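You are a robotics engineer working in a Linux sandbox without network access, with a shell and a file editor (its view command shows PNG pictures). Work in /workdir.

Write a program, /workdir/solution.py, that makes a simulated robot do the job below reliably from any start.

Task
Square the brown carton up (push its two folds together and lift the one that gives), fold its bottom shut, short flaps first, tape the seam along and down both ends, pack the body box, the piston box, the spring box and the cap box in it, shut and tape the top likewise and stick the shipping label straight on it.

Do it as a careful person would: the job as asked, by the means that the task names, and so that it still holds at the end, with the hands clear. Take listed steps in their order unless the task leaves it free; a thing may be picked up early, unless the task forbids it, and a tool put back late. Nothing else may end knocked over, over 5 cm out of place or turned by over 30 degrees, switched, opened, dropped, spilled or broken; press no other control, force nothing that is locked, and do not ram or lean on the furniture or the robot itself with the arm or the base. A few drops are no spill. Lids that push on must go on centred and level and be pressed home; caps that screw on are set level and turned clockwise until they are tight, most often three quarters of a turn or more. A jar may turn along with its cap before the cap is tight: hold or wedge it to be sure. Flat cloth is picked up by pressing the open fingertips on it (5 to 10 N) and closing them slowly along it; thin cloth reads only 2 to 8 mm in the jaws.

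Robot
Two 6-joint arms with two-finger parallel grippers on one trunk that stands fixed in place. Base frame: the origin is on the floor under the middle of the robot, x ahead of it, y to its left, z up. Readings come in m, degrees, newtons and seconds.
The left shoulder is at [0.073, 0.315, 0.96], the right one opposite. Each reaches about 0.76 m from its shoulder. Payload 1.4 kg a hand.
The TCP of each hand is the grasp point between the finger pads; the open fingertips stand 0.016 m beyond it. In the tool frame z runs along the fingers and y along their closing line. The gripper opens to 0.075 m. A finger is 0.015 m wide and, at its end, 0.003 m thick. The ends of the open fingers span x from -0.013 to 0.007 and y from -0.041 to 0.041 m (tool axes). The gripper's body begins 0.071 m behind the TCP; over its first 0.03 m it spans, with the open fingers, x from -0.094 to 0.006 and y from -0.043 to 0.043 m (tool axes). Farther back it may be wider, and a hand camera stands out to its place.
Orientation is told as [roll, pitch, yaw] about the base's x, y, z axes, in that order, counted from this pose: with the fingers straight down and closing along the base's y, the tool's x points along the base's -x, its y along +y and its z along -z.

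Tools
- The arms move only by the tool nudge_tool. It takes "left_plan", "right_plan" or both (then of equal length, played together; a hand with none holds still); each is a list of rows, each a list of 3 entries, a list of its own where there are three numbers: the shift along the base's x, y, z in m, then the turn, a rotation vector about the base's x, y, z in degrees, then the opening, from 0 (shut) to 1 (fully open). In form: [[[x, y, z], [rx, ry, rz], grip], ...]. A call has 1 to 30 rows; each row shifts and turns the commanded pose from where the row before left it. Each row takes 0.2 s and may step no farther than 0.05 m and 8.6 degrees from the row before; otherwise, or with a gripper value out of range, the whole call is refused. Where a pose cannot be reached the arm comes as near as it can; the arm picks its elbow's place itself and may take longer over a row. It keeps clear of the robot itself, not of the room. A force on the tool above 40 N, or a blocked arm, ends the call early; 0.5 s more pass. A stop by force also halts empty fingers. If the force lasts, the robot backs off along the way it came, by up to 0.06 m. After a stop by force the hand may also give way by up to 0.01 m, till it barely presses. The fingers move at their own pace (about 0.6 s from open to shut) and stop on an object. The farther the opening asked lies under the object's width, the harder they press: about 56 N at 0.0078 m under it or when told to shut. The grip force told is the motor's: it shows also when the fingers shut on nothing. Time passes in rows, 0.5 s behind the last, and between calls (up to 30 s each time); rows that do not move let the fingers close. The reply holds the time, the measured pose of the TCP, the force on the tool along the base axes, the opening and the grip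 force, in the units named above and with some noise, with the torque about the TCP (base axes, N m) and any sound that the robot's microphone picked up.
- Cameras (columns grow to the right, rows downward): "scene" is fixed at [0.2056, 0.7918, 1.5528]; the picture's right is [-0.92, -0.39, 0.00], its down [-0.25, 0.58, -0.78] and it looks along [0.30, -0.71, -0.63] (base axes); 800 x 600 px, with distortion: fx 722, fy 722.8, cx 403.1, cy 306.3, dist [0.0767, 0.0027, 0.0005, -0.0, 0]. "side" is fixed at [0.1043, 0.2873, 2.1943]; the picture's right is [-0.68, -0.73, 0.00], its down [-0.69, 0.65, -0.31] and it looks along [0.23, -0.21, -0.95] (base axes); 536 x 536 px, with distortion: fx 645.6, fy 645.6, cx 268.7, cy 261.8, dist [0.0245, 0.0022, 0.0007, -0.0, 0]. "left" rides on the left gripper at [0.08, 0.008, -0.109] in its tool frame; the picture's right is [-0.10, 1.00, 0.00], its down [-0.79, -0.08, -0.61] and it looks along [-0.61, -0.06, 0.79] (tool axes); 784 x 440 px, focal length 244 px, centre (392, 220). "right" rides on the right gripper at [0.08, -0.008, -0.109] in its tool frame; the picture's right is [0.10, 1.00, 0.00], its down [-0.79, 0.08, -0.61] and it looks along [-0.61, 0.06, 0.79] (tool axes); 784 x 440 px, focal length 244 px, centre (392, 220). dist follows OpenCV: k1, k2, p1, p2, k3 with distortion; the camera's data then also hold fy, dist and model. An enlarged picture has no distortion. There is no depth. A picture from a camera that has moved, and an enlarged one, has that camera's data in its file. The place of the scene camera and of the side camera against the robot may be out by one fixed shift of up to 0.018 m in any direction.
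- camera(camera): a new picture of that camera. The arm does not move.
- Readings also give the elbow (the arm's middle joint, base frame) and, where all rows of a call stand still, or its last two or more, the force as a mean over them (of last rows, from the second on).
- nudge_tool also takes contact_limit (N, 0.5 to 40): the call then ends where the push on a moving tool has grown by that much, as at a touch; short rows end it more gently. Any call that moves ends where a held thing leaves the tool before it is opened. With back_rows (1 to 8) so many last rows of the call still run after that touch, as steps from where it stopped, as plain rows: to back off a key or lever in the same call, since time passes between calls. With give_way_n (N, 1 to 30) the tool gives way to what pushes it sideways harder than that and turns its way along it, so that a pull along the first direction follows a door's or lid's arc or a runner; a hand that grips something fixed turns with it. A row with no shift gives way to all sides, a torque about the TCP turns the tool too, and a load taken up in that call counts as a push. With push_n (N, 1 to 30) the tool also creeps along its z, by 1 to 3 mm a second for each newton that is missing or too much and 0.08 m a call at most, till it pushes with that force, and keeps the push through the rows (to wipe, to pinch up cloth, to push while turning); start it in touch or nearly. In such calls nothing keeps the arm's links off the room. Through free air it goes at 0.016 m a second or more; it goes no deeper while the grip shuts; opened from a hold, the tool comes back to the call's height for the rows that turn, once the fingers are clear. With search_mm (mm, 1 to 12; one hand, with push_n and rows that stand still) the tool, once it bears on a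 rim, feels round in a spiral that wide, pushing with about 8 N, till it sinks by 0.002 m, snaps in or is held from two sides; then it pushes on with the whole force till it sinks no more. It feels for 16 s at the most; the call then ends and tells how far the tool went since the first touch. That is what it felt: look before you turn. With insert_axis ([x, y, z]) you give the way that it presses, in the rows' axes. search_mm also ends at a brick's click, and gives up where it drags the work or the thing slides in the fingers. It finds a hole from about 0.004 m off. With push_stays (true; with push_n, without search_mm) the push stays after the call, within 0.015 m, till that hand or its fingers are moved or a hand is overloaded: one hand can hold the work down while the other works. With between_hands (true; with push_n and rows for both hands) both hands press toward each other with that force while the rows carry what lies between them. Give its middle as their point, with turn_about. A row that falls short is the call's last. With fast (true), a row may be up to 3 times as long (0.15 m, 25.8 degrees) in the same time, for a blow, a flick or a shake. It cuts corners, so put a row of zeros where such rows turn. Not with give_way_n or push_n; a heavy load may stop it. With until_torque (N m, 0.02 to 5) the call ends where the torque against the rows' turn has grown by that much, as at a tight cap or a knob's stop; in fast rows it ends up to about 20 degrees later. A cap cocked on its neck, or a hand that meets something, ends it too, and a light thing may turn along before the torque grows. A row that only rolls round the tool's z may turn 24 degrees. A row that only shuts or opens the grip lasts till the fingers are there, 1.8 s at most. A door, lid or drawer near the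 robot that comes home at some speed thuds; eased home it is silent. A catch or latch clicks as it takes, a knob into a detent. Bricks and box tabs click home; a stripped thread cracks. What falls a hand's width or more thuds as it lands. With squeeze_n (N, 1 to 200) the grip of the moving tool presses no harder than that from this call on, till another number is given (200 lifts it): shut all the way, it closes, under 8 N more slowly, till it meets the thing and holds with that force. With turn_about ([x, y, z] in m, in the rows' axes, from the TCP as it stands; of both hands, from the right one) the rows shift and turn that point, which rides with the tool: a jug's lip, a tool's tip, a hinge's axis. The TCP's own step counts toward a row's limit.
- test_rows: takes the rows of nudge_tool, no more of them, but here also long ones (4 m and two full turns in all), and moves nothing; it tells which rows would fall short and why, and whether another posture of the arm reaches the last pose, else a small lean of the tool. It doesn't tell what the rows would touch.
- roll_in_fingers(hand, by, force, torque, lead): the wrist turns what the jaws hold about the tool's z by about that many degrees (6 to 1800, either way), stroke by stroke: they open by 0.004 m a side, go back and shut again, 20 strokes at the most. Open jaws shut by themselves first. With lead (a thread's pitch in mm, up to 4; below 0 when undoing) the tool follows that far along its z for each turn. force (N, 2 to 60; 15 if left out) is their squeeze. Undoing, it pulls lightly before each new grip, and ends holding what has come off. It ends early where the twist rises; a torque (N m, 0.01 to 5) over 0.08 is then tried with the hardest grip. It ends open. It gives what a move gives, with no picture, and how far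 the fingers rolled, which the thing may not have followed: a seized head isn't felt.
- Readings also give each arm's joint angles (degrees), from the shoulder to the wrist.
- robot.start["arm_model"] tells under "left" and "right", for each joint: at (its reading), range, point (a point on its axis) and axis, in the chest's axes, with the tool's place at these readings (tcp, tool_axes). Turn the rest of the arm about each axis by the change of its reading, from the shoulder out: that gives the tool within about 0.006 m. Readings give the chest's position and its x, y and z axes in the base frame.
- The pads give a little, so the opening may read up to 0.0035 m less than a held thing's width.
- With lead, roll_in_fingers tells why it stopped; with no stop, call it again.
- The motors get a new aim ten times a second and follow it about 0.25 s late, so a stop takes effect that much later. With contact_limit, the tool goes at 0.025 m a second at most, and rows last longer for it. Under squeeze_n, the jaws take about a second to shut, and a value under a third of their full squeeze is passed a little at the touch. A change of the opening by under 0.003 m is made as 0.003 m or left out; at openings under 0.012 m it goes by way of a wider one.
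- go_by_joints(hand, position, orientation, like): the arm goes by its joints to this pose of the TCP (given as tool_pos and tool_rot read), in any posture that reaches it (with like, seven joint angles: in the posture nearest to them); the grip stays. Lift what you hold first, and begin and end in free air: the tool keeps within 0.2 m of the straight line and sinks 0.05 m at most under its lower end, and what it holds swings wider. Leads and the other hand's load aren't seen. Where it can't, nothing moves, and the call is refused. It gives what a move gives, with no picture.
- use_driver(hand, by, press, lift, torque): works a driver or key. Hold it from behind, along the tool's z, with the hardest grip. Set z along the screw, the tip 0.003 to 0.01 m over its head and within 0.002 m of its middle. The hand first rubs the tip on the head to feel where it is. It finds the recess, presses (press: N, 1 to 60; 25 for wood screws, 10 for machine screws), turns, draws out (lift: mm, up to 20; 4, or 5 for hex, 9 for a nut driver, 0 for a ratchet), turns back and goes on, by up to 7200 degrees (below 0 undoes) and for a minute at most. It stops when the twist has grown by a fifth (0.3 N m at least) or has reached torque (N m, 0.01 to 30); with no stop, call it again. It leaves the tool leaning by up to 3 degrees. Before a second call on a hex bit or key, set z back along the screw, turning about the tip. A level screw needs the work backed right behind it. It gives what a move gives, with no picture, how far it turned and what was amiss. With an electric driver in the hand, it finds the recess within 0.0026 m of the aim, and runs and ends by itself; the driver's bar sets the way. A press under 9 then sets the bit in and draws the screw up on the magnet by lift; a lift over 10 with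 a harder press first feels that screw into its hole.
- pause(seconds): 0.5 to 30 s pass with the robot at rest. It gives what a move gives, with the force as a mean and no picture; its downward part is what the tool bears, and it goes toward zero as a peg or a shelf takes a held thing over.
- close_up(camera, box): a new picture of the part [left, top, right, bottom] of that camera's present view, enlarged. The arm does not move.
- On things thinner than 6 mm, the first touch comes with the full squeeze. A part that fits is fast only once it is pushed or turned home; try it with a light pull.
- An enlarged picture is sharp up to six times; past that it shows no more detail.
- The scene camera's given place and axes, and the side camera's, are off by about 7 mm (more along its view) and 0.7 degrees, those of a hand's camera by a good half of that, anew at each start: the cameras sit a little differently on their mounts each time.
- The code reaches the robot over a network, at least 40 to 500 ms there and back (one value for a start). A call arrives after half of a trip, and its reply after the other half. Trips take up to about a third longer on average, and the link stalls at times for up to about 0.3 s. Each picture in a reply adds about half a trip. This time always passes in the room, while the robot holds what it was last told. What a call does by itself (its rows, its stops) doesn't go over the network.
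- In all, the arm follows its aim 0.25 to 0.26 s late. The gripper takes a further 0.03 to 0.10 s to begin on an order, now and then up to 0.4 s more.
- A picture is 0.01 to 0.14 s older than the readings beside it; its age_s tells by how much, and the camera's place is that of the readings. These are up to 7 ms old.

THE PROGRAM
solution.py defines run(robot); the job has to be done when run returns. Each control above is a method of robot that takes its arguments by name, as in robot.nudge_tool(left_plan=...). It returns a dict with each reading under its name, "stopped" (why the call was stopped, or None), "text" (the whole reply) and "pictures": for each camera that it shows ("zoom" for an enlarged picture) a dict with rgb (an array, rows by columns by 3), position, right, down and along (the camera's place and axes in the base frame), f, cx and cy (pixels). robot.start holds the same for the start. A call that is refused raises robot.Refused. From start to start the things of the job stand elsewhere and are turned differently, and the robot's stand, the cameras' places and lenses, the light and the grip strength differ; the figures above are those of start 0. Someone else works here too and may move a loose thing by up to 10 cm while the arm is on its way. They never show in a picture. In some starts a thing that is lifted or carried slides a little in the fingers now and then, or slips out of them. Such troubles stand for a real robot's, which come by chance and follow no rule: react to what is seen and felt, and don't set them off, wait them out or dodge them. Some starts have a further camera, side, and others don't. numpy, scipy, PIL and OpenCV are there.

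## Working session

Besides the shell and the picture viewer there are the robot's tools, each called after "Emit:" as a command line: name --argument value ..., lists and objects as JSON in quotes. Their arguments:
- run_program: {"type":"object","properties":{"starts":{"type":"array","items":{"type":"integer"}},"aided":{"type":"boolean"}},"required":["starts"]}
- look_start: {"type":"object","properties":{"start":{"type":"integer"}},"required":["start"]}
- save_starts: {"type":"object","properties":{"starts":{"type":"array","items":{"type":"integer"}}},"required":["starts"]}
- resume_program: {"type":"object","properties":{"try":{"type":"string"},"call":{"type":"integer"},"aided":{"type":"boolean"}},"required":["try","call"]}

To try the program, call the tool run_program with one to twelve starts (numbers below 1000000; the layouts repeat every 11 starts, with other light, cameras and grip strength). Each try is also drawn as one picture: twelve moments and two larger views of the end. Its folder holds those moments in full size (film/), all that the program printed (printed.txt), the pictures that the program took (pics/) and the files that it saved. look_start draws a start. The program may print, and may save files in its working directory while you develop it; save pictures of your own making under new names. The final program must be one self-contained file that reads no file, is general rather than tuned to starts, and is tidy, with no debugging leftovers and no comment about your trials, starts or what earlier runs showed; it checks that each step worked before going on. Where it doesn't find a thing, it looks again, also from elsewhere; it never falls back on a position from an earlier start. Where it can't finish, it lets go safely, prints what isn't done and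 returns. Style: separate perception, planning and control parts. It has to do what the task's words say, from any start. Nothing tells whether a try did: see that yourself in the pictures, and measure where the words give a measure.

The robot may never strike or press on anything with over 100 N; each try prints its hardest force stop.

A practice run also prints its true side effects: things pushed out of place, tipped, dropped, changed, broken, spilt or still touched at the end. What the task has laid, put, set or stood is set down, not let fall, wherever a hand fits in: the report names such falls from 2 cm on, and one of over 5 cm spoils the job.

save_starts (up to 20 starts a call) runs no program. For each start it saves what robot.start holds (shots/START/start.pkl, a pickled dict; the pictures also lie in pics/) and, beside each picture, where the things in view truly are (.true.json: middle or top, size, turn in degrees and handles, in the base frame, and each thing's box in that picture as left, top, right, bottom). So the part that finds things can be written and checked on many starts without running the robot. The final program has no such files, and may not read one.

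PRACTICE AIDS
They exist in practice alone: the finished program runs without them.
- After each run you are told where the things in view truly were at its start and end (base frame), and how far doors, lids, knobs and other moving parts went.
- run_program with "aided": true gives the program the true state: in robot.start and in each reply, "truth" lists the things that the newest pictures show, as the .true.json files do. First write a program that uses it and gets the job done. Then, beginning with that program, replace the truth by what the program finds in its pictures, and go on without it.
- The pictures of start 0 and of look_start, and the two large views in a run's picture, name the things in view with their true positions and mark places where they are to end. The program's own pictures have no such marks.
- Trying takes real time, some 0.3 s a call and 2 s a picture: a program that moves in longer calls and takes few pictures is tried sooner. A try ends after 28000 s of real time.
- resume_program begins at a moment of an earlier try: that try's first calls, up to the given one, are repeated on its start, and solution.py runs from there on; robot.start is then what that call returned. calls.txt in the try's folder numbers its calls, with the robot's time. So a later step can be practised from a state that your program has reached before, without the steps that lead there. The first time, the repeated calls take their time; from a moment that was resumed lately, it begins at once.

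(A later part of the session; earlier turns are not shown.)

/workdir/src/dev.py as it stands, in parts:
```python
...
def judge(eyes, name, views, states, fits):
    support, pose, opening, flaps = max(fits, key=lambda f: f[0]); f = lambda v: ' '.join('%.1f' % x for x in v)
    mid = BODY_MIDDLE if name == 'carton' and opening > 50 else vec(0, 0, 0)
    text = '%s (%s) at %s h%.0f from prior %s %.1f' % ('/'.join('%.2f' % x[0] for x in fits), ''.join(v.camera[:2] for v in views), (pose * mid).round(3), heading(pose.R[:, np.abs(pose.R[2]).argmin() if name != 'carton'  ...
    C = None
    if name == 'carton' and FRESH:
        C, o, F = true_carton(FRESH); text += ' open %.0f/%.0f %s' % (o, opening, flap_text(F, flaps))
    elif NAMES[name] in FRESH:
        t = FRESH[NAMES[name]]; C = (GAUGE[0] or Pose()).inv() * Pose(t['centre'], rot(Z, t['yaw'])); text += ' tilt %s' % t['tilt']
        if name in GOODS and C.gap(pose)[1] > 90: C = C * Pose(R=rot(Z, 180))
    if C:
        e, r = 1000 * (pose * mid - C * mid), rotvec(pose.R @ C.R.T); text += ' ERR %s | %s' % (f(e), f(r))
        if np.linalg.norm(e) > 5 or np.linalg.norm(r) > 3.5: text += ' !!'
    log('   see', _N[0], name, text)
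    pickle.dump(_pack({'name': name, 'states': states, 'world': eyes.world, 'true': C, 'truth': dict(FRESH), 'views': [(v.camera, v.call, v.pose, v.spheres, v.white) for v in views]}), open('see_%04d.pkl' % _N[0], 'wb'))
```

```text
truly, parts that move: brown carton back bottom flap turns from 90 (shut) to 0 (open) degrees: 0 at the start, 0 to 2.1 on the way, 2.1 at the end; brown carton front bottom flap turns from 90 (shut) to 0 (open) degrees: 0 at the start, -0.3 to 0 on the way, -0.3 at the end; brown carton back wall turns from 90 (shut) to 0 (open) degrees: 178 at the start, 175.2 to 178 on the way, 175.2 at the end; brown carton left bottom flap turns from 90 (shut) to 0 (open) degrees: 0 at the start, 0 to 0.7 on the way, 0.7 at the end; brown carton left wall turns from 90 (shut) to 0 (open) degrees: 2 at the start, 2 to 4.8 on the way, 4.8 at the end; brown carton back top flap turns from 90 (shut) to 0 (open) degrees: 0 at the start, 0 to 0 on the way, 0 at the end; brown carton left top flap turns from 90 (shut) to 0 (open) degrees: 0 at the start, 0 to 0 on the way, -0 at the end; brown carton front top flap turns from 90 (shut) to 0 (open) degrees: 0 at the start, 0 to 0 on the way, 0 at the end

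start 25: the program did not end by itself; ended at 143 s after 59 calls; force stops 0; side effects: none; picture: runs/068_start25/film.png
truly, at the start (base frame, m): brown carton middle [0.42, 0.167, 0.742], turned -78.0 degrees; body box middle [0.387, 0.437, 0.762], turned -88.0 degrees; brown carton inside top [0.379, 0.158, 0.818], turned -78.0 degrees; piston box middle [0.387, 0.349, 0.762], turned -93.0 degrees; spring box middle [0.509, 0.437, 0.762], turned -91.0 degrees; cap box middle [0.509, 0.349, 0.762], turned -87.0 degrees; shipping label middle [0.422, -0.337, 0.815], turned -97.0 degrees; brown carton back bottom flap middle [0.367, 0.002, 0.751], turned to 0.0 degrees (shut 90.0, open 0.0); brown carton front bottom flap middle [0.336, 0.149, 0.742], turned to 0.0 degrees (shut 90.0, open 0.0); brown carton left bottom flap middle [0.333, 0.179, 0.748], turned to 0.0 degrees (shut 90.0, open 0.0); grey goods tray middle [0.448, 0.393, 0.745], turned -90.0 degrees; brown carton back wall middle [0.451, 0.02, 0.751], turned to 178.0 degrees (shut 90.0, open 0.0); brown carton left wall middle [0.414, 0.196, 0.748], turned to 2.0 degrees (shut 90.0, open 0.0); brown carton back top flap middle [0.536, 0.038, 0.751], turned to 0.0 degrees (shut 90.0, open 0.0); red tape gun middle [0.461, -0.164, 0.769], turned -3.0 degrees; brown carton left top flap middle [0.494, 0.213, 0.748], turned to 0.0 degrees (shut 90.0, open 0.0)
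truly, at the end (base frame, m): brown carton middle [0.42, 0.167, 0.742], turned -78.0 degrees; body box middle [0.387, 0.437, 0.762], turned -88.0 degrees; brown carton inside top [0.379, 0.158, 0.818], turned -78.0 degrees; piston box middle [0.387, 0.349, 0.762], turned -93.0 degrees; spring box middle [0.509, 0.437, 0.762], turned -91.0 degrees; cap box middle [0.509, 0.349, 0.762], turned -87.0 degrees; shipping label middle [0.422, -0.337, 0.815], turned -97.0 degrees; red tape gun middle [0.461, -0.164, 0.769], turned -3.0 degrees; label feeder middle [0.448, -0.34, 0.777], turned -97.0 degrees; brown carton right bottom flap middle [0.377, -0.027, 0.744], turned to -0.0 degrees (shut 90.0, open 0.0); brown carton back bottom flap middle [0.367, 0.002, 0.751], turned to 0.0 degrees (shut 90.0, open 0.0); brown carton right wall middle [0.458, -0.01, 0.744], turned to 2.0 degrees (shut 90.0, open 0.0); brown carton back wall middle [0.451, 0.02, 0.751], turned to 178.0 degrees (shut 90.0, open 0.0); brown carton back top flap middle [0.536, 0.038, 0.751], turned to 0.0 degrees (shut 90.0, open 0.0); grey goods tray middle [0.448, 0.393, 0.745], turned -90.0 degrees; brown carton left bottom flap middle [0.333, 0.179, 0.748], turned to 0.0 degrees (shut 90.0, open 0.0)
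truly, parts that move: brown carton back bottom flap turns from 90 (shut) to 0 (open) degrees: 0 at the start, 0 to 0 on the way, 0 at the end; brown carton front bottom flap turns from 90 (shut) to 0 (open) degrees: 0 at the start, 0 to 0 on the way, 0 at the end; brown carton left bottom flap turns from 90 (shut) to 0 (open) degrees: 0 at the start, 0 to 0 on the way, 0 at the end; brown carton back wall turns from 90 (shut) to 0 (open) degrees: 178 at the start, 178 to 178 on the way, 178 at the end; brown carton left wall turns from 90 (shut) to 0 (open) degrees: 2 at the start, 2 to 2 on the way, 2 at the end; brown carton back top flap turns from 90 (shut) to 0 (open) degrees: 0 at the start, 0 to 0 on the way, 0 at the end; brown carton left top flap turns from 90 (shut) to 0 (open) degrees: 0 at the start, 0 to 0 on the way, 0 at the end; brown carton front top flap turns from 90 (shut) to 0 (open) degrees: 0 at the start, 0 to 0 on the way, 0 at the end

start 26: the program ran to its end; ended at 245 s after 101 calls; force stops 0; side effects: none; picture: runs/068_start26/film.png
truly, at the start (base frame, m): brown carton middle [0.458, 0.032, 0.742], turned 19.0 degrees; body box middle [0.388, 0.326, 0.762], turned -83.0 degrees; brown carton inside top [0.471, -0.008, 0.819], turned 19.0 degrees; piston box middle [0.396, 0.239, 0.762], turned -88.0 degrees; spring box middle [0.51, 0.336, 0.762], turned -86.0 degrees; cap box middle [0.517, 0.249, 0.762], turned -82.0 degrees; shipping label middle [0.424, -0.428, 0.815], turned -103.0 degrees; brown carton left wall middle [0.429, 0.022, 0.749], turned to 2.0 degrees (shut 90.0, open 0.0); brown carton left bottom flap middle [0.456, -0.056, 0.748], turned to 0.0 degrees (shut 90.0, open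 0.0); brown carton left top flap middle [0.402, 0.1, 0.749], turned to 0.0 degrees (shut 90.0, open 0.0); brown carton front bottom flap middle [0.486, -0.05, 0.742], turned to 0.3 degrees (shut 90.0, open 0.0); brown carton front top flap middle [0.429, 0.114, 0.743], turned to 0.0 degrees (shut 90.0, open 0.0); red tape gun middle [0.472, -0.261, 0.769], turned 6.0 degrees; grey goods tray middle [0.453, 0.288, 0.745], turned -85.0 degrees; brown carton back wall middle [0.599, 0.081, 0.751], turned to 178.0 degrees (shut 90.0, open 0.0); brown carton back bottom flap middle [0.627, -0.001, 0.751], turned to 0.0 degrees (shut 90.0, open 0.0)
truly, at the end (base frame, m): body box middle [0.388, 0.326, 0.762], turned -83.0 degrees; brown carton inside top [0.471, -0.008, 0.818], turned 19.0 degrees; piston box middle [0.396, 0.239, 0.762], turned -88.0 degrees; spring box middle [0.51, 0.336, 0.762], turned -86.0 degrees; cap box middle [0.517, 0.249, 0.762], turned -82.0 degrees; shipping label middle [0.424, -0.428, 0.815], turned -103.0 degrees; red tape gun middle [0.411, 0.013, 0.778], turned -33.0 degrees; brown carton left wall middle [0.429, 0.022, 0.748], turned to 2.0 degrees (shut 90.0, open 0.0); brown carton left bottom flap middle [0.456, -0.056, 0.748], turned to -0.0 degrees (shut 90.0, open 0.0); brown carton front bottom flap middle [0.486, -0.05, 0.742], turned to 0.4 degrees (shut 90.0, open 0.0); brown carton left top flap middle [0.402, 0.1, 0.748], turned to 0.0 degrees (shut 90.0, open 0.0); brown carton front top flap middle [0.43, 0.114, 0.742], turned to -0.0 degrees (shut 90.0, open 0.0); brown carton back wall middle [0.599, 0.081, 0.751], turned to 178.0 degrees (shut 90.0, open 0.0); brown carton back bottom flap middle [0.627, -0.001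, 0.751], turned to -0.0 degrees (shut 90.0, open 0.0); brown carton back top flap middle [0.571, 0.162, 0.752], turned to -1.5 degrees (shut 90.0, open 0.0); grey goods tray middle [0.453, 0.288, 0.745], turned -85.0 degrees
truly, parts that move: brown carton left wall turns from 90 (shut) to 0 (open) degrees: 2 at the start, 2 to 2 on the way, 2 at the end; brown carton left bottom flap turns from 90 (shut) to 0 (open) degrees: 0 at the start, -0.1 to 0 on the way, -0 at the end; brown carton left top flap turns from 90 (shut) to 0 (open) degrees: 0 at the start, 0 to 0 on the way, 0 at the end; brown carton front bottom flap turns from 90 (shut) to 0 (open) degrees: 0.3 at the start, 0.3 to 0.4 on the way, 0.4 at the end; brown carton front top flap turns from 90 (shut) to 0 (open) degrees: 0 at the start, 0 to 0 on the way, -0 at the end; brown carton back wall turns from 90 (shut) to 0 (open) degrees: 178 at the start, 178 to 178 on the way, 178 at the end; brown carton back bottom flap turns from 90 (shut) to 0 (open) degrees: 0 at the start, 0 to 0 on the way, -0 at the end; brown carton back top flap turns from 90 (shut) to 0 (open) degrees: -0.4 at the start, -1.5 to -0.4 on the way, -1.5 at the end

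start 27: the program ran to its end; ended at 1359 s after 614 calls; force stops 0; side effects: carton left top is still touched; carton right top is still touched; picture: runs/068_start27/film.png
truly, at the start (base frame, m): brown carton middle [0.545, 0.173, 0.742], turned -88.0 degrees; body box middle [0.437, 0.437, 0.762], turned -88.0 degrees; brown carton inside top [0.503, 0.172, 0.818], turned -88.0 degrees; piston box middle [0.437, 0.349, 0.762], turned -93.0 degrees; spring box middle [0.559, 0.437, 0.762], turned -91.0 degrees; cap box middle [0.559, 0.349, 0.762], turned -87.0 degrees; shipping label middle [0.433, -0.351, 0.815], turned -106.0 degrees; brown carton back bottom flap middle [0.464, 0.021, 0.751], turned to 0.0 degrees (shut 90.0, open 0.0); brown carton right bottom flap middle [0.468, -0.009, 0.744], turned to -0.0 degrees (shut 90.0, open 0.0); brown carton front bottom flap middle [0.459, 0.171, 0.742], turned to 0.0 degrees (shut 90.0, open 0.0); brown carton left bottom flap middle [0.462, 0.201, 0.748], turned to 0.0 degrees (shut 90.0, open 0.0); brown carton back wall middle [0.55, 0.023, 0.751], turned to 178.0 degrees (shut 90.0, open 0.0); brown carton left wall middle [0.544, 0.203, 0.748], turned to 2.0 degrees (shut 90.0, open 0.0); red tape gun middle [0.538, -0.175, 0.769], turned -2.0 degrees; grey goods tray middle [0.498, 0.393, 0.745], turned -90.0 degrees; brown carton back top flap middle [0.636, 0.026, 0.751], turned to 0.0 degrees (shut 90.0, open 0.0)
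truly, at the end (base frame, m): brown carton middle [0.348, 0.172, 0.79], turned 58.0 degrees; body box middle [0.409, 0.065, 0.764], turned -28.0 degrees; brown carton inside top [0.413, 0.132, 0.748], turned 58.0 degrees; piston box middle [0.501, 0.176, 0.791], turned 148.0 degrees; spring box middle [0.436, 0.176, 0.778], turned -42.0 degrees; cap box middle [0.462, 0.134, 0.79], turned -42.0 degrees; shipping label middle [0.433, -0.351, 0.815], turned -106.0 degrees; brown carton left top flap middle [0.377, 0.074, 0.84], turned to 81.4 degrees (shut 90.0, open 0.0); brown carton right top flap middle [0.451, 0.192, 0.844], turned to 74.3 degrees (shut 90.0, open 0.0); brown carton back top flap middle [0.48, 0.092, 0.876], turned to -1.3 degrees (shut 90.0, open 0.0); brown carton left wall middle [0.357, 0.041, 0.79], turned to 89.5 degrees (shut 90.0, open 0.0); brown carton front top flap middle [0.366, 0.161, 0.806], turned to 147.4 degrees (shut 90.0, open 0.0); brown carton right wall middle [0.47, 0.223, 0.79], turned to 89.5 degrees (shut 90.0, open 0.0); brown carton back wall middle [0.479, 0.092, 0.79], turned to 90.5 degrees (shut 90.0, open 0.0); brown carton left bottom flap middle [0.377, 0.074, 0.745], turned to 89.7 degrees (shut 90.0, open 0.0); brown carton right bottom flap middle [0.45, 0.19, 0.745], turned to 89.7 degrees (shut 90.0, open 0.0)
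truly, parts that move: brown carton back bottom flap turns from 90 (shut) to 0 (open) degrees: 0 at the start, -1.9 to 90.3 on the way, 89.9 at the end; brown carton right bottom flap turns from 90 (shut) to 0 (open) degrees: -0 at the start, -0 to 141.5 on the way, 89.7 at the end; brown carton front bottom flap turns from 90 (shut) to 0 (open) degrees: 0 at the start, -2.3 to 90.3 on the way, 90 at the end; brown carton left bottom flap turns from 90 (shut) to 0 (open) degrees: 0 at the start, 0 to 145.2 on the way, 89.7 at the end; brown carton back wall turns from 90 (shut) to 0 (open) degrees: 178 at the start, 45 to 178 on the way, 90.5 at the end; brown carton left wall turns from 90 (shut) to 0 (open) degrees: 2 at the start, 2 to 135 on the way, 89.5 at the end; brown carton back top flap turns from 90 (shut) to 0 (open) degrees: 0 at the start, -2.7 to 3.6 on the way, -1.3 at the end; brown carton left top flap turns from 90 (shut) to 0 (open) degrees: 0 at the start, -5 to 89 on the way, 81.4 at the end

start 28: the program did not end by itself; ended at 121 s after 57 calls; force stops 0; side effects: none; picture: runs/068_start28/film.png
truly, at the start (base frame, m): brown carton middle [0.403, 0.165, 0.742], turned -90.0 degrees; body box middle [0.337, 0.437, 0.762], turned -88.0 degrees; brown carton inside top [0.361, 0.165, 0.818], turned -90.0 degrees; piston box middle [0.337, 0.349, 0.762], turned -93.0 degrees; spring box middle [0.459, 0.437, 0.762], turned -91.0 degrees; cap box middle [0.459, 0.349, 0.762], turned -87.0 degrees; shipping label middle [0.377, -0.33, 0.815], turned -90.0 degrees; label feeder middle [0.403, -0.33, 0.777], turned -90.0 degrees; grey goods tray middle [0.398, 0.393, 0.745], turned -90.0 degrees; brown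 carton left bottom flap middle [0.321, 0.195, 0.748], turned to 0.0 degrees (shut 90.0, open 0.0); red tape gun middle [0.443, -0.185, 0.769], turned 0.0 degrees; brown carton front bottom flap middle [0.317, 0.165, 0.742], turned to 0.0 degrees (shut 90.0, open 0.0); brown carton left wall middle [0.403, 0.195, 0.748], turned to 2.0 degrees (shut 90.0, open 0.0); blue t-shirt middle [0.602, -0.419, 0.78], its own corners (two of the hem, then the upper outer ends) [[0.646, -0.478, 0.745], [0.598, -0.442, 0.745], [0.609, -0.32, 0.745], [0.685, -0.458, 0.745]], the middle of its top edge [0.595, -0.394, 0.801], 17% lying open; shirt basket middle [0.6, -0.415, 0.765], turned -90.0 degrees; brown carton left top flap middle [0.486, 0.195, 0.748], turned to 0.0 degrees (shut 90.0, open 0.0)
truly, at the end (base frame, m): brown carton middle [0.403, 0.165, 0.742], turned -90.0 degrees; body box middle [0.337, 0.437, 0.762], turned -88.0 degrees; brown carton inside top [0.361, 0.165, 0.818], turned -90.0 degrees; piston box middle [0.337, 0.349, 0.762], turned -93.0 degrees; spring box middle [0.459, 0.437, 0.762], turned -91.0 degrees; cap box middle [0.459, 0.349, 0.762], turned -87.0 degrees; shipping label middle [0.377, -0.33, 0.815], turned -90.0 degrees; label feeder middle [0.403, -0.33, 0.777], turned -90.0 degrees; grey goods tray middle [0.398, 0.393, 0.745], turned -90.0 degrees; brown carton left bottom flap middle [0.321, 0.195, 0.748], turned to 0.0 degrees (shut 90.0, open 0.0); brown carton left wall middle [0.403, 0.195, 0.748], turned to 2.0 degrees (shut 90.0, open 0.0); brown carton front bottom flap middle [0.317, 0.165, 0.742], turned to 0.0 degrees (shut 90.0, open 0.0); red tape gun middle [0.443, -0.185, 0.769], turned 0.0 degrees; brown carton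 left top flap middle [0.486, 0.195, 0.748], turned to 0.0 degrees (shut 90.0, open 0.0); brown carton front top flap middle [0.49, 0.165, 0.742], turned to 0.0 degrees (shut 90.0, open 0.0); blue t-shirt middle [0.602, -0.419, 0.78], its own corners (two of the hem, then the upper outer ends) [[0.646, -0.478, 0.745], [0.598, -0.442, 0.745], [0.609, -0.32, 0.745], [0.685, -0.458, 0.745]], the middle of its top edge [0.595, -0.394, 0.801], 17% lying open
truly, parts that move: brown carton left bottom flap turns from 90 (shut) to 0 (open) degrees: 0 at the start, 0 to 0 on the way, 0 at the end; brown carton front bottom flap turns from 90 (shut) to 0 (open) degrees: 0 at the start, 0 to 0 on the way, 0 at the end; brown carton left wall turns from 90 (shut) to 0 (open) degrees: 2 at the start, 2 to 2 on the way, 2 at the end; brown carton left top flap turns from 90 (shut) to 0 (open) degrees: 0 at the start, 0 to 0 on the way, 0 at the end; brown carton front top flap turns from 90 (shut) to 0 (open) degrees: 0 at the start, 0 to 0 on the way, 0 at the end; brown carton back wall turns from 90 (shut) to 0 (open) degrees: 178 at the start, 178 to 178 on the way, 178 at the end; brown carton back bottom flap turns from 90 (shut) to 0 (open) degrees: 0 at the start, 0 to 0 on the way, 0 at the end; brown carton right bottom flap turns from 90 (shut) to 0 (open) degrees: -0 at the start, -0 to -0 on the way, -0 at the end

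start 29: the program ran to its end; ended at 494 s after 240 calls; force stops 0; side effects: carton back bottom is still touched; carton front bottom is still touched; picture: runs/068_start29/film.png
truly, at the start (base frame, m): brown carton middle [0.422, 0.056, 0.742], turned -72.0 degrees; body box middle [0.387, 0.341, 0.762], turned -89.0 degrees; brown carton inside top [0.382, 0.043, 0.818], turned -72.0 degrees; piston box middle [0.386, 0.253, 0.762], turned -94.0 degrees; spring box middle [0.509, 0.339, 0.762], turned -92.0 degrees; cap box middle [0.507, 0.251, 0.762], turned -88.0 degrees; shipping label middle [0.429, -0.471, 0.815], turned -83.0 degrees; brown carton front bottom flap middle [0.34, 0.029, 0.742], turned to 0.0 degrees (shut 90.0, open 0.0); brown carton left bottom flap middle [0.335, 0.059, 0.748], turned to 0.0 degrees (shut 90.0, open 0.0); brown carton back bottom flap middle [0.387, -0.113, 0.751], turned to 0.0 degrees (shut 90.0, open 0.0); brown carton left wall middle [0.413, 0.085, 0.748], turned to 2.0 degrees (shut 90.0, open 0.0); brown carton back wall middle [0.469, -0.086, 0.751], turned to 178.0 degrees (shut 90.0, open 0.0); brown carton left top flap middle [0.491, 0.111, 0.748], turned to 0.0 degrees (shut 90.0, open 0.0); brown carton front top flap middle [0.504, 0.084, 0.742], turned to 0.0 degrees (shut 90.0, open 0.0); brown carton back top flap middle [0.551, -0.059, 0.751], turned to 0.0 degrees (shut 90.0, open 0.0); red tape gun middle [0.457, -0.293, 0.769], turned -1.0 degrees
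truly, at the end (base frame, m): brown carton middle [0.503, 0.064, 0.864], turned -166.0 degrees; body box middle [0.387, 0.341, 0.762], turned -89.0 degrees; brown carton inside top [0.522, -0.011, 0.906], turned -166.0 degrees; piston box middle [0.386, 0.253, 0.762], turned -94.0 degrees; spring box middle [0.509, 0.339, 0.762], turned -92.0 degrees; cap box middle [0.507, 0.251, 0.762], turned -88.0 degrees; shipping label middle [0.429, -0.471, 0.815], turned -83.0 degrees; brown carton front bottom flap middle [0.504, 0.063, 0.95], turned to 1.6 degrees (shut 90.0, open 0.0); brown carton back bottom flap middle [0.401, -0.047, 0.95], turned to 3.2 degrees (shut 90.0, open 0.0); brown carton back wall middle [0.402, -0.049, 0.864], turned to 147.4 degrees (shut 90.0, open 0.0); brown carton left bottom flap middle [0.556, 0.032, 0.946], turned to 0.3 degrees (shut 90.0, open 0.0); brown carton left wall middle [0.556, 0.031, 0.864], turned to 32.6 degrees (shut 90.0, open 0.0); brown carton right bottom flap middle [0.349, -0.017, 0.946], turned to -1.0 degrees (shut 90.0, open 0.0); brown carton right wall middle [0.349, -0.017, 0.864], turned to 32.6 degrees (shut 90.0, open 0.0); brown carton front top flap middle [0.504, 0.063, 0.778], turned to 0.9 degrees (shut 90.0, open 0.0); brown carton back top flap middle [0.402, -0.049, 0.778], turned to -0.1 degrees (shut 90.0, open 0.0)
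truly, parts that move: brown carton front bottom flap turns from 90 (shut) to 0 (open) degrees: 0 at the start, -7.7 to 1.6 on the way, 1.6 at the end; brown carton left bottom flap turns from 90 (shut) to 0 (open) degrees: 0 at the start, 0 to 8.7 on the way, 0.3 at the end; brown carton back bottom flap turns from 90 (shut) to 0 (open) degrees: 0 at the start, -5.3 to 3.2 on the way, 3.2 at the end; brown carton left wall turns from 90 (shut) to 0 (open) degrees: 2 at the start, 2 to 135 on the way, 32.6 at the end; brown carton back wall turns from 90 (shut) to 0 (open) degrees: 178 at the start, 45 to 178 on the way, 147.4 at the end; brown carton left top flap turns from 90 (shut) to 0 (open) degrees: 0 at the start, 0 to 0 on the way, -0 at the end; brown carton front top flap turns from 90 (shut) to 0 (open) degrees: 0 at the start, -0.5 to 0.9 on the way, 0.9 at the end; brown carton back top flap turns from 90 (shut) to 0 (open) degrees: 0 at the start, -0.2 to 0 on the way, -0.1 at the end

start 30: the program did not end by itself; ended at 122 s after 57 calls; force stops 0; side effects: none; picture: runs/068_start30/film.png
truly, at the start (base frame, m): brown carton middle [0.455, 0.102, 0.742], turned -72.0 degrees; body box middle [0.437, 0.387, 0.762], turned -88.0 degrees; brown carton inside top [0.415, 0.089, 0.818], turned -72.0 degrees; piston box middle [0.437, 0.299, 0.762], turned -93.0 degrees; spring box middle [0.559, 0.387, 0.762], turned -91.0 degrees; cap box middle [0.559, 0.299, 0.762], turned -87.0 degrees; shipping label middle [0.435, -0.424, 0.815], turned -98.0 degrees; brown carton back bottom flap middle [0.418, -0.067, 0.751], turned to 0.0 degrees (shut 90.0, open 0.0); brown carton front bottom flap middle [0.373,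 0.076, 0.742], turned to 0.0 degrees (shut 90.0, open 0.0); brown carton left bottom flap middle [0.368, 0.106, 0.748], turned to 0.0 degrees (shut 90.0, open 0.0); brown carton back wall middle [0.501, -0.041, 0.751], turned to 178.0 degrees (shut 90.0, open 0.0); brown carton left wall middle [0.446, 0.13, 0.748], turned to 2.0 degrees (shut 90.0, open 0.0); red tape gun middle [0.522, -0.212, 0.769], turned 10.0 degrees; brown carton back top flap middle [0.583, -0.015, 0.751], turned to 0.0 degrees (shut 90.0, open 0.0); brown carton front top flap middle [0.538, 0.128, 0.742], turned to 0.0 degrees (shut 90.0, open 0.0); brown carton left top flap middle [0.525, 0.155, 0.748], turned to 0.0 degrees (shut 90.0, open 0.0)
truly, at the end (base frame, m): brown carton middle [0.455, 0.102, 0.742], turned -72.0 degrees; body box middle [0.437, 0.387, 0.762], turned -88.0 degrees; brown carton inside top [0.415, 0.089, 0.818], turned -72.0 degrees; piston box middle [0.437, 0.299, 0.762], turned -93.0 degrees; spring box middle [0.559, 0.387, 0.762], turned -91.0 degrees; cap box middle [0.559, 0.299, 0.762], turned -87.0 degrees; shipping label middle [0.435, -0.424, 0.815], turned -98.0 degrees; label feeder middle [0.46, -0.428, 0.777], turned -98.0 degrees; grey goods tray middle [0.498, 0.343, 0.745], turned -90.0 degrees; red tape gun middle [0.522, -0.212, 0.769], turned 10.0 degrees; brown carton left bottom flap middle [0.368, 0.106, 0.748], turned to 0.0 degrees (shut 90.0, open 0.0); brown carton left wall middle [0.446, 0.13, 0.748], turned to 2.0 degrees (shut 90.0, open 0.0); brown carton right bottom flap middle [0.431, -0.095, 0.744], turned to -0.0 degrees (shut 90.0, open 0.0); brown carton front bottom flap middle [0.373, 0.076, 0.742], turned to 0.0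 degrees (shut 90.0, open 0.0); brown carton left top flap middle [0.525, 0.155, 0.748], turned to 0.0 degrees (shut 90.0, open 0.0); brown carton back bottom flap middle [0.418, -0.067, 0.751], turned to 0.0 degrees (shut 90.0, open 0.0)
truly, parts that move: brown carton back bottom flap turns from 90 (shut) to 0 (open) degrees: 0 at the start, 0 to 0 on the way, 0 at the end; brown carton front bottom flap turns from 90 (shut) to 0 (open) degrees: 0 at the start, 0 to 0 on the way, 0 at the end; brown carton left bottom flap turns from 90 (shut) to 0 (open) degrees: 0 at the start, 0 to 0 on the way, 0 at the end; brown carton back wall turns from 90 (shut) to 0 (open) degrees: 178 at the start, 178 to 178 on the way, 178 at the end; brown carton left wall turns from 90 (shut) to 0 (open) degrees: 2 at the start, 2 to 2 on the way, 2 at the end; brown carton back top flap turns from 90 (shut) to 0 (open) degrees: 0 at the start, 0 to 0 on the way, 0 at the end; brown carton front top flap turns from 90 (shut) to 0 (open) degrees: 0 at the start, 0 to 0 on the way, 0 at the end; brown carton left top flap turns from 90 (shut) to 0 (open) degrees: 0 at the start, 0 to 0 on the way, 0 at the end

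start 31: the program did not end by itself; ended at 153 s after 73 calls; force stops 0; side effects: none; picture: runs/068_start31/film.png
truly, at the start (base frame, m): brown carton middle [0.478, 0.003, 0.742], turned -99.0 degrees; body box middle [0.437, 0.287, 0.762], turned -88.0 degrees; brown carton inside top [0.436, 0.01, 0.818], turned -99.0 degrees; piston box middle [0.437, 0.199, 0.762], turned -93.0 degrees; spring box middle [0.559, 0.287, 0.762], turned -91.0 degrees; cap box middle [0.559, 0.199, 0.762], turned -87.0 degrees; shipping label middle [0.425, -0.48, 0.815], turned -107.0 degrees; brown carton back bottom flap middle [0.37, -0.132, 0.751], turned to 0.0 degrees (shut 90.0, open 0.0); brown carton right bottom flap middle [0.369, -0.162, 0.744], turned to -0.0 degrees (shut 90.0, open 0.0); brown carton front bottom flap middle [0.392, 0.016, 0.742], turned to 0.0 degrees (shut 90.0, open 0.0); brown carton left bottom flap middle [0.401, 0.046, 0.748], turned to 0.0 degrees (shut 90.0, open 0.0); brown carton back wall middle [0.455, -0.145, 0.751], turned to 178.0 degrees (shut 90.0, open 0.0); brown carton left wall middle [0.482, 0.033, 0.748], turned to 2.0 degrees (shut 90.0, open 0.0); brown carton back top flap middle [0.54, -0.158, 0.751], turned to 0.0 degrees (shut 90.0, open 0.0); brown carton front top flap middle [0.563, -0.01, 0.742], turned to 0.0 degrees (shut 90.0, open 0.0); brown carton left top flap middle [0.564, 0.021, 0.748], turned to 0.0 degrees (shut 90.0, open 0.0)
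truly, at the end (base frame, m): brown carton middle [0.477, 0.004, 0.745], turned -99.0 degrees; body box middle [0.437, 0.287, 0.762], turned -88.0 degrees; brown carton inside top [0.435, 0.008, 0.822], turned -99.0 degrees; piston box middle [0.437, 0.199, 0.762], turned -93.0 degrees; spring box middle [0.559, 0.287, 0.762], turned -91.0 degrees; cap box middle [0.559, 0.199, 0.762], turned -87.0 degrees; shipping label middle [0.425, -0.48, 0.815], turned -107.0 degrees; brown carton back bottom flap middle [0.368, -0.131, 0.749], turned to 0.0 degrees (shut 90.0, open 0.0); brown carton front bottom flap middle [0.392, 0.017, 0.745], turned to 0.0 degrees (shut 90.0, open 0.0); red tape gun middle [0.448, -0.117, 0.781], turned -52.0 degrees; brown carton back wall middle [0.454, -0.144, 0.749], turned to 178.0 degrees (shut 90.0, open 0.0); brown carton right bottom flap middle [0.368, -0.161, 0.742], turned to 0.0 degrees (shut 90.0, open 0.0); brown carton left bottom flap middle [0.4, 0.046, 0.753], turned to 0.0 degrees (shut 90.0, open 0.0); brown carton left wall middle [0.482, 0.033, 0.753], turned to 2.0 degrees (shut 90.0, open 0.0); brown carton back top flap middle [0.539, -0.158, 0.749], turned to 0.0 degrees (shut 90.0, open 0.0); brown carton front top flap middle [0.562, -0.01, 0.745], turned to 0.0 degrees (shut 90.0, open 0.0)
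truly, parts that move: brown carton back bottom flap turns from 90 (shut) to 0 (open) degrees: 0 at the start, 0 to 0 on the way, 0 at the end; brown carton right bottom flap turns from 90 (shut) to 0 (open) degrees: -0 at the start, -0 to -0 on the way, 0 at the end; brown carton front bottom flap turns from 90 (shut) to 0 (open) degrees: 0 at the start, 0 to 0 on the way, 0 at the end; brown carton left bottom flap turns from 90 (shut) to 0 (open) degrees: 0 at the start, 0 to 0 on the way, 0 at the end; brown carton back wall turns from 90 (shut) to 0 (open) degrees: 178 at the start, 178 to 178 on the way, 178 at the end; brown carton left wall turns from 90 (shut) to 0 (open) degrees: 2 at the start, 2 to 2 on the way, 2 at the end; brown carton back top flap turns from 90 (shut) to 0 (open) degrees: 0 at the start, 0 to 0 on the way, 0 at the end; brown carton front top flap turns from 90 (shut) to 0 (open) degrees: 0 at the start, 0 to 0 on the way, 0 at the end

start 32: the program ran to its end; ended at 1500 s after 728 calls; force stops 0; side effects: none; picture: runs/068_start32/film.png
truly, at the start (base frame, m): brown carton middle [0.505, 0.207, 0.742], turned -66.0 degrees; body box middle [0.44, 0.49, 0.762], turned -88.0 degrees; brown carton inside top [0.466, 0.19, 0.818], turned -66.0 degrees; piston box middle [0.439, 0.402, 0.762], turned -93.0 degrees; spring box middle [0.562, 0.489, 0.762], turned -91.0 degrees; cap box middle [0.561, 0.401, 0.762], turned -87.0 degrees; shipping label middle [0.437, -0.316, 0.815], turned -106.0 degrees; brown carton back bottom flap middle [0.486, 0.035, 0.751], turned to 0.0 degrees (shut 90.0, open 0.0); brown carton front bottom flap middle [0.426, 0.172, 0.742], turned to 0.0 degrees (shut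 90.0, open 0.0); brown carton right bottom flap middle [0.501, 0.009, 0.744], turned to -0.0 degrees (shut 90.0, open 0.0); brown carton left bottom flap middle [0.417, 0.201, 0.748], turned to 0.0 degrees (shut 90.0, open 0.0); brown carton left wall middle [0.493, 0.234, 0.748], turned to 2.0 degrees (shut 90.0, open 0.0); grey goods tray middle [0.5, 0.445, 0.745], turned -90.0 degrees; brown carton back wall middle [0.565, 0.069, 0.751], turned to 178.0 degrees (shut 90.0, open 0.0); brown carton left top flap middle [0.568, 0.267, 0.748], turned to 0.0 degrees (shut 90.0, open 0.0); red tape gun middle [0.576, -0.1, 0.769], turned 0.0 degrees
truly, at the end (base frame, m): brown carton middle [0.482, -0.138, 0.79], turned 164.0 degrees; body box middle [0.542, -0.112, 0.764], turned -112.0 degrees; brown carton inside top [0.504, -0.064, 0.748], turned 164.0 degrees; piston box middle [0.561, -0.048, 0.764], turned -104.0 degrees; spring box middle [0.45, -0.082, 0.764], turned 79.0 degrees; cap box middle [0.462, -0.021, 0.764], turned 73.0 degrees; shipping label middle [0.437, -0.316, 0.815], turned -106.0 degrees; brown carton front top flap middle [0.482, -0.14, 0.876], turned to -3.5 degrees (shut 90.0, open 0.0); red tape gun middle [0.408, -0.16, 0.769], turned 168.0 degrees; label feeder middle [0.462, -0.323, 0.777], turned -106.0 degrees; brown carton right top flap middle [0.438, -0.045, 0.836], turned to 87.1 degrees (shut 90.0, open 0.0); brown carton right wall middle [0.402, -0.034, 0.79], turned to 89.9 degrees (shut 90.0, open 0.0); brown carton right bottom flap middle [0.438, -0.045, 0.745], turned to 89.7 degrees (shut 90.0, open 0.0); brown carton back top flap middle [0.517, -0.02, 0.862], turned to 52.1 degrees (shut 90.0, open 0.0); brown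 carton front bottom flap middle [0.493, -0.101, 0.742], turned to 90.0 degrees (shut 90.0, open 0.0); brown carton left top flap middle [0.57, -0.084, 0.836], turned to 87.1 degrees (shut 90.0, open 0.0)
truly, parts that move: brown carton back bottom flap turns from 90 (shut) to 0 (open) degrees: 0 at the start, -2.8 to 90.3 on the way, 90 at the end; brown carton front bottom flap turns from 90 (shut) to 0 (open) degrees: 0 at the start, -2.4 to 90.3 on the way, 90 at the end; brown carton right bottom flap turns from 90 (shut) to 0 (open) degrees: -0 at the start, -0 to 141.5 on the way, 89.7 at the end; brown carton left bottom flap turns from 90 (shut) to 0 (open) degrees: 0 at the start, 0 to 144.7 on the way, 89.7 at the end; brown carton left wall turns from 90 (shut) to 0 (open) degrees: 2 at the start, 2 to 92.1 on the way, 89.9 at the end; brown carton back wall turns from 90 (shut) to 0 (open) degrees: 178 at the start, 45 to 178 on the way, 90.1 at the end; brown carton left top flap turns from 90 (shut) to 0 (open) degrees: 0 at the start, -5.1 to 133.1 on the way, 87.1 at the end; brown carton front top flap turns from 90 (shut) to 0 (open) degrees: 0 at the start, -3.8 to 36.2 on the way, -3.5 at the end
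```

```bash
cd /workdir; for n in 22 23 24 25 26 27 28 29 30 31 32; do d=runs/068_start$n; echo "--- $n ($((n%11))) $(grep -c '   see' $d/log.txt) looks; last cp $(grep checkpoint $d/log.txt | tail -1 | cut -d' ' -f3-)"; grep -h "FAILED" $d/log.txt | cut -c1-150; tail -n 3 $d/printed.txt | cut -c1-200; done; tail -n 4 runs/068_start25/log.txt | cut -c1-250;  tail -n 3 runs/068_start28/log.txt | cut -c1-250; tail -n 3 runs/068_start31/log.txt | cut -c1-250
```

```text
--- 22 (0) 26 looks; last cp long-1 call 307
!! FAILED 321 the roller has left its way
--- 23 (1) 12 looks; last cp blank call 128
!! FAILED 159 the carton did not open
--- 24 (2) 10 looks; last cp blank call 114
!! FAILED 153 the carton did not open
--- 25 (3) 0 looks; last cp survey call 56
--- 26 (4) 6 looks; last cp survey call 57
!! FAILED 101 an arm was stopped on its way
--- 27 (5) 53 looks; last cp packed call 589
!! FAILED 614 a flap does not fold
--- 28 (6) 0 looks; last cp 
--- 29 (7) 19 looks; last cp up call 212
!! FAILED 240 the fingers miss the flap
--- 30 (8) 0 looks; last cp 
--- 31 (9) 1 looks; last cp survey call 56
--- 32 (10) 66 looks; last cp long1 call 708
!! FAILED 728 the gun is not to be seen
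   plan stand [  0.356  -0.211 180.273  15.379  -0.057] 0.746 0.497 [ 0.063 -0.05 ]
   plan turn [  0.404   0.018 -32.405  15.879  -0.068] 1.729
57 turn_gun t138 L 298 359 1031 e -2 -1 1/-0 -0 -0 F 1 0 0 w75
58 travel t140 L 297 359 1031 e -3 -1 1/-0 -0 -0 F 1 0 1 w0
53 survey t110 R 501 184 908 e 1 -2 -2/-0 0 -0 F -1 -1 -0 w75
55 survey t114 R 334 -12 913 e -0 -0 0/0 -0 0 F 1 0 0 w75
57 survey t121 R 299 -360 1030 e -1 -0 -0/-0 -0 0 F -1 -1 -1 w75
70 settle t144 R 389 -67 791 e -4 -1 -3/-0 1 -0 F -0 -0 -5 w22
71 settle t147 R 393 -68 792 e 0 -2 -2/-1 0 -0 F 0 1 -5 w22
72 put_gun t150 R 392 -68 785 e -1 -2 3/-1 1 -0 F -2 -0 4 w22
```

```bash
cd /workdir && dmesg 2>/dev/null | grep -i "killed process" | tail -4 | cut -c1-160; grep -h "   see\|calibr\|gauge\|table\|ledge\|checkpoint\|! \|!!" runs/068_start32/log.txt | grep -v "heard\|!! body" | cut -c1-215 | sed 's/  */ /g; s/from prior/pr/; s/checkpoint//'
```

```text
 !! margin 1 left 0.6 [-20. -20. 111. 63. 73. -31.]
 calibrated 0.774 edge 0.343 -0.163 slit 0.655
 gauge [-5. 1.1 0. ] 0.116 {'carton': [-1.0, -1.0], 'gun': [2.0, -2.0], 'label': [-1.0, -5.0], 'tray': [0.0, 1.0], 'body box': [-0.0, 2.0], 'piston box': [0.0, 2.0], 'spring box': [-0.0, 1.0], 'cap box': [-0.0,
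==  survey call 56
 see 64 gun 0.69 (siscleri) at [ 0.582 -0.103 0.769] h-1 pr [-1. 0.] 0.3 tilt 0 ERR 0.8 -1.9 0.0 | 0.0 0.0 -0.4
 see 77 gun 0.60/0.60/0.60/0.60 (siscleri) at [0.49 0.02 0.781] h-31 pr [-3. -3.] 0.8 tilt 2 ERR 1.0 -1.3 2.0 | 0.0 0.0 0.7
 see 83 gun 0.63/0.63/0.63/0.63 (siscleri) at [0.49 0.019 0.781] h-32 pr [-0. -0.] 0.1 tilt 2 ERR 0.9 -1.6 2.0 | 0.0 0.0 0.5
 see 96 gun 0.76 (siscleri) at [ 0.409 -0.155 0.769] h-180 pr [-0. -2.] 0.0 tilt 0 ERR -2.6 -4.2 0.0 | 0.0 0.0 0.6
==  gun call 96
 see 100 carton 0.98 (siscleri) at [0.509 0.205 0.742] h-67 pr [0. 0.] 0.1 open 2/2 ERR -1.0 -0.5 -0.0 | -0.1 -0.0 -0.2
 see 105 carton 0.97 (siscle) at [0.509 0.205 0.742] h-67 pr [0. 0.] 0.1 open 2/2 ERR -0.8 -0.1 0.3 | 0.0 0.0 -0.1
 see 112 carton 0.99 (siscleri) at [0.558 0.184 0.742] h-106 pr [18. -3.] 3.7 open 2/2 ERR -0.5 -0.4 0.3 | 0.0 0.0 -0.3
 see 118 carton 0.95 (siscleri) at [0.557 0.182 0.742] h-106 pr [-1. -2.] 0.2 open 2/2 ERR -1.3 -2.0 0.3 | -0.0 -0.0 -0.1
 see 125 carton 0.84 (siscleri) at [0.543 0.186 0.742] h-102 pr [ 4. -1.] 0.4 open 2/2 ERR -1.1 -1.7 0.4 | -0.0 -0.0 -0.1
==  blank call 125
 see 131 carton 0.99 (siscleri) at [0.543 0.185 0.742] h-102 pr [ 0. -0.] 0.1 open 2/2 ERR -0.9 -2.0 0.4 | -0.0 -0.0 -0.2
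 table 0.003 0.003
 ledge 0.003
 see 154 carton 0.97 (sisc) at [0.554 0.18 0.742] h-105 pr [11. -6.] 2.7 open 2/2 ERR -0.8 -1.2 0.3 | -0.0 -0.0 -0.1
 see 158 carton 0.50/0.97 (sisc) at [0.555 0.186 0.742] h-103 pr [1. 6.] 1.4 open 26/25 ERR -0.6 -1.2 0.2 | 0.1 -0.1 -0.2
 see 164 carton 0.92/0.55/0.22 (siscri) at [0.556 0.19 0.819] h-102 pr [1. 4.] 1.1 open 92/93 ERR -0.6 -1.3 0.3 | 0.1 -0.2 -0.3
 see 170 carton 0.91 (siscleri) at [0.556 0.19 0.819] h-102 pr [1. 0.] 0.2 open 92/92 ERR -0.1 -1.2 0.4 | -0.0 -0.2 -0.2
==  square call 170
 see 177 carton 0.92 (siscleri) at [0.556 0.19 0.819] h-102 pr [0. 0.] 0.0 open 92/93 ERR 0.1 -1.0 0.4 | -0.0 -0.2 -0.2
 see 190 carton 0.75 (siscleri) at [0.441 0.043 0.864] h-90 pr [1. 8.] 0.2 open 90/90 ERR 1.1 -1.5 -0.0 | -0.0 -0.1 0.1
==  up call 190
 see 195 carton 0.76 (siscleri) at [0.439 0.045 0.864] h-90 pr [-1. 2.] 0.1 open 90/90 ERR -0.2 0.9 0.0 | 0.0 -0.0 0.2
 see 227 carton 0.71/0.61 (siscleri) at [0.438 0.044 0.864] h-90 pr [-1. -1.] 0.4 open 90/90 ERR 0.1 -0.8 0.3 | 0.0 0.0 -0.2
==  short-1 call 227
 see 233 carton 0.82 (siscleri) at [0.438 0.043 0.864] h-90 pr [ 0. -1.] 0.2 open 90/91 ERR 0.3 -2.0 0.3 | -0.0 0.0 -0.5
 see 244 carton 0.89 (siscleri) at [0.5 0.032 0.864] h-21 pr [-5. 1.] 0.2 open 89/89 ERR -0.5 -2.2 0.3 | -0.1 0.0 -0.4
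==  turned-1 call 244
 see 250 carton 0.89 (siscleri) at [0.5 0.033 0.864] h-21 pr [-0. 2.] 0.1 open 89/90 ERR -0.7 -0.7 0.3 | -0.1 0.0 -0.4
 see 267 carton 0.91 (siscle) at [0.504 0.036 0.864] h-18 pr [4. 3.] 2.5 open 90/90 lb=90/84 rb=90/86 ERR -1.4 -0.3 0.7 | -0.2 0.0 -0.1
 see 280 carton 0.96 (sisc) at [0.504 0.036 0.864] h-18 pr [-0. -1.] 0.2 open 90/90 lb=90/83 rb=90/85 ERR -1.6 -1.0 0.9 | -0.0 -0.1 -0.3
 see 285 carton 0.95 (siscle) at [0.504 0.036 0.864] h-18 pr [ 0. -0.] 0.4 open 90/90 lb=90/82 rb=90/85 ERR -1.2 -1.1 0.9 | -0.1 -0.1 0.1
 see 300 carton 0.95 (siscri) at [0.504 0.035 0.864] h-18 pr [-0. -0.] 0.5 open 90/90 ERR -1.6 -0.3 0.9 | -0.1 -0.1 -0.4
==  long-1 call 300
 see 305 gun 0.63/0.63/0.63/0.63 (siscri) at [ 0.409 -0.154 0.769] h-180 pr [0. 1.] 0.4 tilt 0 ERR -2.4 -3.0 0.0 | 0.0 0.0 0.2
 see 349 gun 0.65 (siscri) at [ 0.414 -0.151 0.769] h180 pr [5. 2.] 0.6 tilt 0 ERR -2.4 -3.0 0.0 | 0.0 0.0 0.0
 see 352 carton 0.93 (siscle) at [0.507 0.037 0.864] h-17 pr [3. 2.] 1.1 open 90/90 ERR -0.9 -1.1 0.9 | 0.2 -0.0 0.5
==  bottom call 353
 see 358 carton 0.90 (siscleri) at [0.507 0.037 0.864] h-18 pr [ 0. -0.] 0.6 open 90/90 ERR -0.9 -1.2 0.8 | 0.0 -0.1 -0.1
 see 376 carton 0.91/0.34 (siscleri) at [0.55 0.007 0.849] h156 pr [ 2. -3.] 1.6 open 90/90 ERR 0.1 -1.8 0.4 | -0.1 0.1 0.0
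==  over call 376
 see 383 carton 0.93 (siscleri) at [0.55 0.007 0.849] h156 pr [-0. -0.] 0.4 open 90/90 ERR -0.3 -2.1 0.4 | -0.1 0.1 -0.4
 see 400 carton 0.87 (siscleri) at [0.433 0.056 0.792] h76 pr [-7. -4.] 0.1 open 90/90 ERR -1.0 -0.6 1.1 | 0.0 0.1 -0.2
==  placed call 400
 see 407 piston box 0.92 (siscleri) at [0.445 0.401 0.762] h86 pr [-0. -2.] 0.2 tilt 0 ERR 0.1 0.1 0.0 | 0.0 0.0 -0.9
 see 420 piston box 0.94 (siscleri) at [0.456 0.404 0.762] h179 pr [-0. 0.] 0.3 tilt 0 ERR -0.2 2.6 0.0 | 0.0 0.0 -0.7
 see 426 piston box 0.93 (siscleri) at [0.455 0.404 0.762] h179 pr [-0. -0.] 0.0 tilt 0 ERR -0.3 2.4 0.0 | 0.0 0.0 -0.7
 see 442 piston box 0.91 (siscleri) at [0.45 0. 0.765] h173 pr [0. 1.] 4.8 tilt 0 ERR 0.3 -2.5 1.0 | 0.0 0.0 1.5
 see 446 carton 0.87 (siscleri) at [0.434 0.055 0.792] h76 pr [ 1. -1.] 0.0 open 90/90 ERR -0.4 -1.3 1.3 | -0.0 -0.2 0.0
 see 451 body box 0.86 (siscleri) at [0.446 0.491 0.762] h91 pr [-0. -0.] 0.4 tilt 0 ERR -0.1 2.1 0.0 | 0.0 0.0 -0.8
 see 468 body box 0.88 (siscleri) at [0.438 0.42 0.762] h-174 pr [2. 3.] 0.3 tilt 0 ERR -0.3 2.1 0.0 | 0.0 0.0 0.1
 see 474 body box 0.87 (siscleri) at [0.437 0.419 0.762] h-174 pr [-0. -1.] 0.0 tilt 0 ERR -0.7 0.7 0.0 | 0.0 0.0 0.1
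 see 493 body box 0.78 (siscleri) at [0.391 0.013 0.765] h158 pr [0. 2.] 1.9 tilt 0 ERR -1.4 -2.0 1.0 | 0.0 0.0 -0.6
 see 497 carton 0.89 (siscleri) at [0.433 0.055 0.792] h76 pr [-0. -0.] 0.2 open 90/90 ERR -0.3 -1.4 1.3 | 0.1 -0.1 -0.2
 see 502 cap box 0.91 (siscleri) at [0.567 0.401 0.762] h92 pr [1. 0.] 0.1 tilt 0 ERR 0.2 1.4 0.0 | 0.0 0.0 -0.8
 see 516 cap box 0.85 (siscleri) at [0.442 0.442 0.762] h-173 pr [-4. 1.] 0.1 tilt 0 ERR 0.1 2.1 0.0 | 0.0 0.0 -0.8
 see 522 cap box 0.86 (siscleri) at [0.442 0.44 0.762] h-173 pr [-0. -2.] 0.1 tilt 0 ERR -0.2 0.3 0.0 | 0.0 0.0 -0.7
 see 542 cap box 0.94 (siscleri) at [0.475 0.095 0.765] h-22 pr [-1. -0.] 1.7 tilt 0 ERR -0.4 -1.4 1.0 | 0.0 0.0 0.0
 see 546 carton 0.87 (siscleri) at [0.433 0.055 0.792] h76 pr [0. 0.] 0.0 open 90/90 ERR -1.0 -1.4 1.4 | 0.0 -0.1 -0.1
 see 551 spring box 0.11/0.11/0.91/0.91 (siscleri) at [0.506 0.485 0.762] h87 pr [-62. -4.] 1.4 tilt 0 ERR 0.2 2.1 -0.0 | 0.0 0.0 -0.5
 ! moved spring box 0.062 1.412
 see 556 spring box 0.90 (siscleri) at [0.506 0.485 0.762] h87 pr [0. 0.] 0.1 tilt 0 ERR 0.4 2.2 -0.0 | 0.0 0.0 -0.5
 see 568 spring box 0.89 (siscleri) at [0.484 0.439 0.762] h-176 pr [-1. 3.] 0.0 tilt 0 ERR 0.6 1.6 0.0 | 0.0 0.0 -0.1
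 see 574 spring box 0.92 (siscleri) at [0.484 0.439 0.762] h-176 pr [-1. -0.] 0.4 tilt 0 ERR 0.1 1.1 0.0 | 0.0 0.0 0.3
 ! 581 ['the left forearm leant on something, up to 5 N']
 ! 582 ['the left forearm leant on something, up to 5 N']
 ! 584 ['the left forearm leant on something, up to 6 N']
 ! 585 ['the left forearm leant on something, up to 6 N']
 ! 586 ['the left forearm leant on something, up to 5 N']
 see 590 spring box 0.89 (siscleri) at [0.418 0.107 0.765] h-9 pr [ 2. -7.] 0.4 tilt 0 ERR -1.0 -0.6 1.0 | 0.0 0.0 0.3
 see 594 carton 0.86 (siscleri) at [0.434 0.056 0.792] h75 pr [0. 1.] 0.4 open 90/90 ERR -0.8 -1.0 1.3 | 0.0 -0.1 -0.2
==  packed call 594
 see 599 carton 0.91 (siscleri) at [0.434 0.057 0.792] h76 pr [-0. 1.] 0.6 open 90/90 kb=90/85 fb=90/86 ERR -0.7 0.1 1.2 | 0.1 -0.1 0.3
 !! arms 610 0.016
 see 629 carton 0.78/0.79 (siscleri) at [0.433 0.057 0.792] h76 pr [-0. 0.] 0.3 open 90/90 kb=90/85 fb=90/86 lt=80/1 rt=80/4 ERR -0.7 0.5 1.8 | -0.2 -0.1 0.3
==  short1 call 629
 see 635 carton 0.85 (siscleri) at [0.434 0.054 0.792] h76 pr [ 1. -3.] 0.5 open 90/90 kb=90/84 fb=90/85 lt=80/-0 rt=80/2 ERR 0.1 -3.0 2.0 | -0.3 -0.3 -0.2
 see 648 carton 0.80 (siscleri) at [0.571 0.023 0.792] h153 pr [-3. 1.] 0.1 open 90/90 kb=90/84 fb=90/84 lt=80/4 rt=80/3 ERR -0.4 -1.6 1.6 | 0.1 -0.1 -0.2
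==  turned1 call 648
 see 654 carton 0.86 (siscleri) at [0.571 0.024 0.792] h153 pr [-0. 1.] 0.2 open 90/90 kb=90/84 fb=90/84 lt=80/10 rt=80/6 ERR -0.7 -1.3 2.2 | -0.2 0.1 -0.4
 see 673 carton 0.83 (siscle) at [0.56 0.005 0.792] h153 pr [-11. -19.] 0.2 open 90/90 kb=90/85 fb=90/84 ft=20/90 lt=82/11 rt=82/7 ERR -0.2 -2.3 -0.8 | -2.0 0.8 0.1
 !! arms 686 0.01
 see 688 carton 0.82 (sisc) at [0.561 0.015 0.792] h154 pr [ 2. 11.] 1.4 open 90/90 kb=90/85 fb=90/83 ft=18/90 lt=90/11 rt=90/7 ERR -0.4 -0.4 2.2 | 0.1 -0.2 -0.6
 !! arms 690 0.018
 see 693 carton 0.75 (siscle) at [0.562 0.015 0.792] h155 pr [ 0. -1.] 0.6 open 90/90 kb=90/84 fb=90/83 ft=19/90 lt=87/11 rt=87/7 ERR -0.3 -0.8 2.1 | -0.1 -0.2 -0.0
 !! STOP 703 stopped in row 5 (right hand): the held thing left the tool; the commanded pose is now the measured one ['stopped in row 5 (right hand): the held thing left the tool; the commanded pose is now the mea
 see 708 carton 0.88 (siscri) at [0.565 0.013 0.792] h154 pr [ 4. -2.] 1.3 open 90/90 kb=90/84 fb=90/83 ft=7/92 ERR -1.1 -0.6 2.1 | 0.1 -0.2 -0.6
==  long1 call 708
 !! arms 709 0.012
 see 712 gun 0.44/0.47/0.46/0.36 (sisc) at [ 0.409 -0.159 0.769] h176 pr [-6. -8.] 4.0 tilt 0 ERR -4.1 -1.6 0.0 | 0.0 0.0 4.0 !!
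 see 718 gun 0.37/0.42/0.43/0.43 (siscleri) at [ 0.41 -0.165 0.769] h169 pr [ -5. -14.] 11.0 tilt 0 ERR -3.0 -4.1 0.0 | 0.0 0.0 1.0 !!
 see 723 gun 0.35/0.43/0.43/0.43 (siscleri) at [ 0.409 -0.165 0.769] h169 pr [ -5. -14.] 11.0 tilt 0 ERR -3.4 -4.4 0.0 | 0.0 0.0 1.0 !!
 see 728 gun 0.30/0.43/0.43/0.43 (siscleri) at [ 0.41 -0.165 0.769] h169 pr [ -4. -14.] 11.1 tilt 0 ERR -2.3 -4.2 0.0 | 0.0 0.0 0.9
!! FAILED 728 the gun is not to be seen
```

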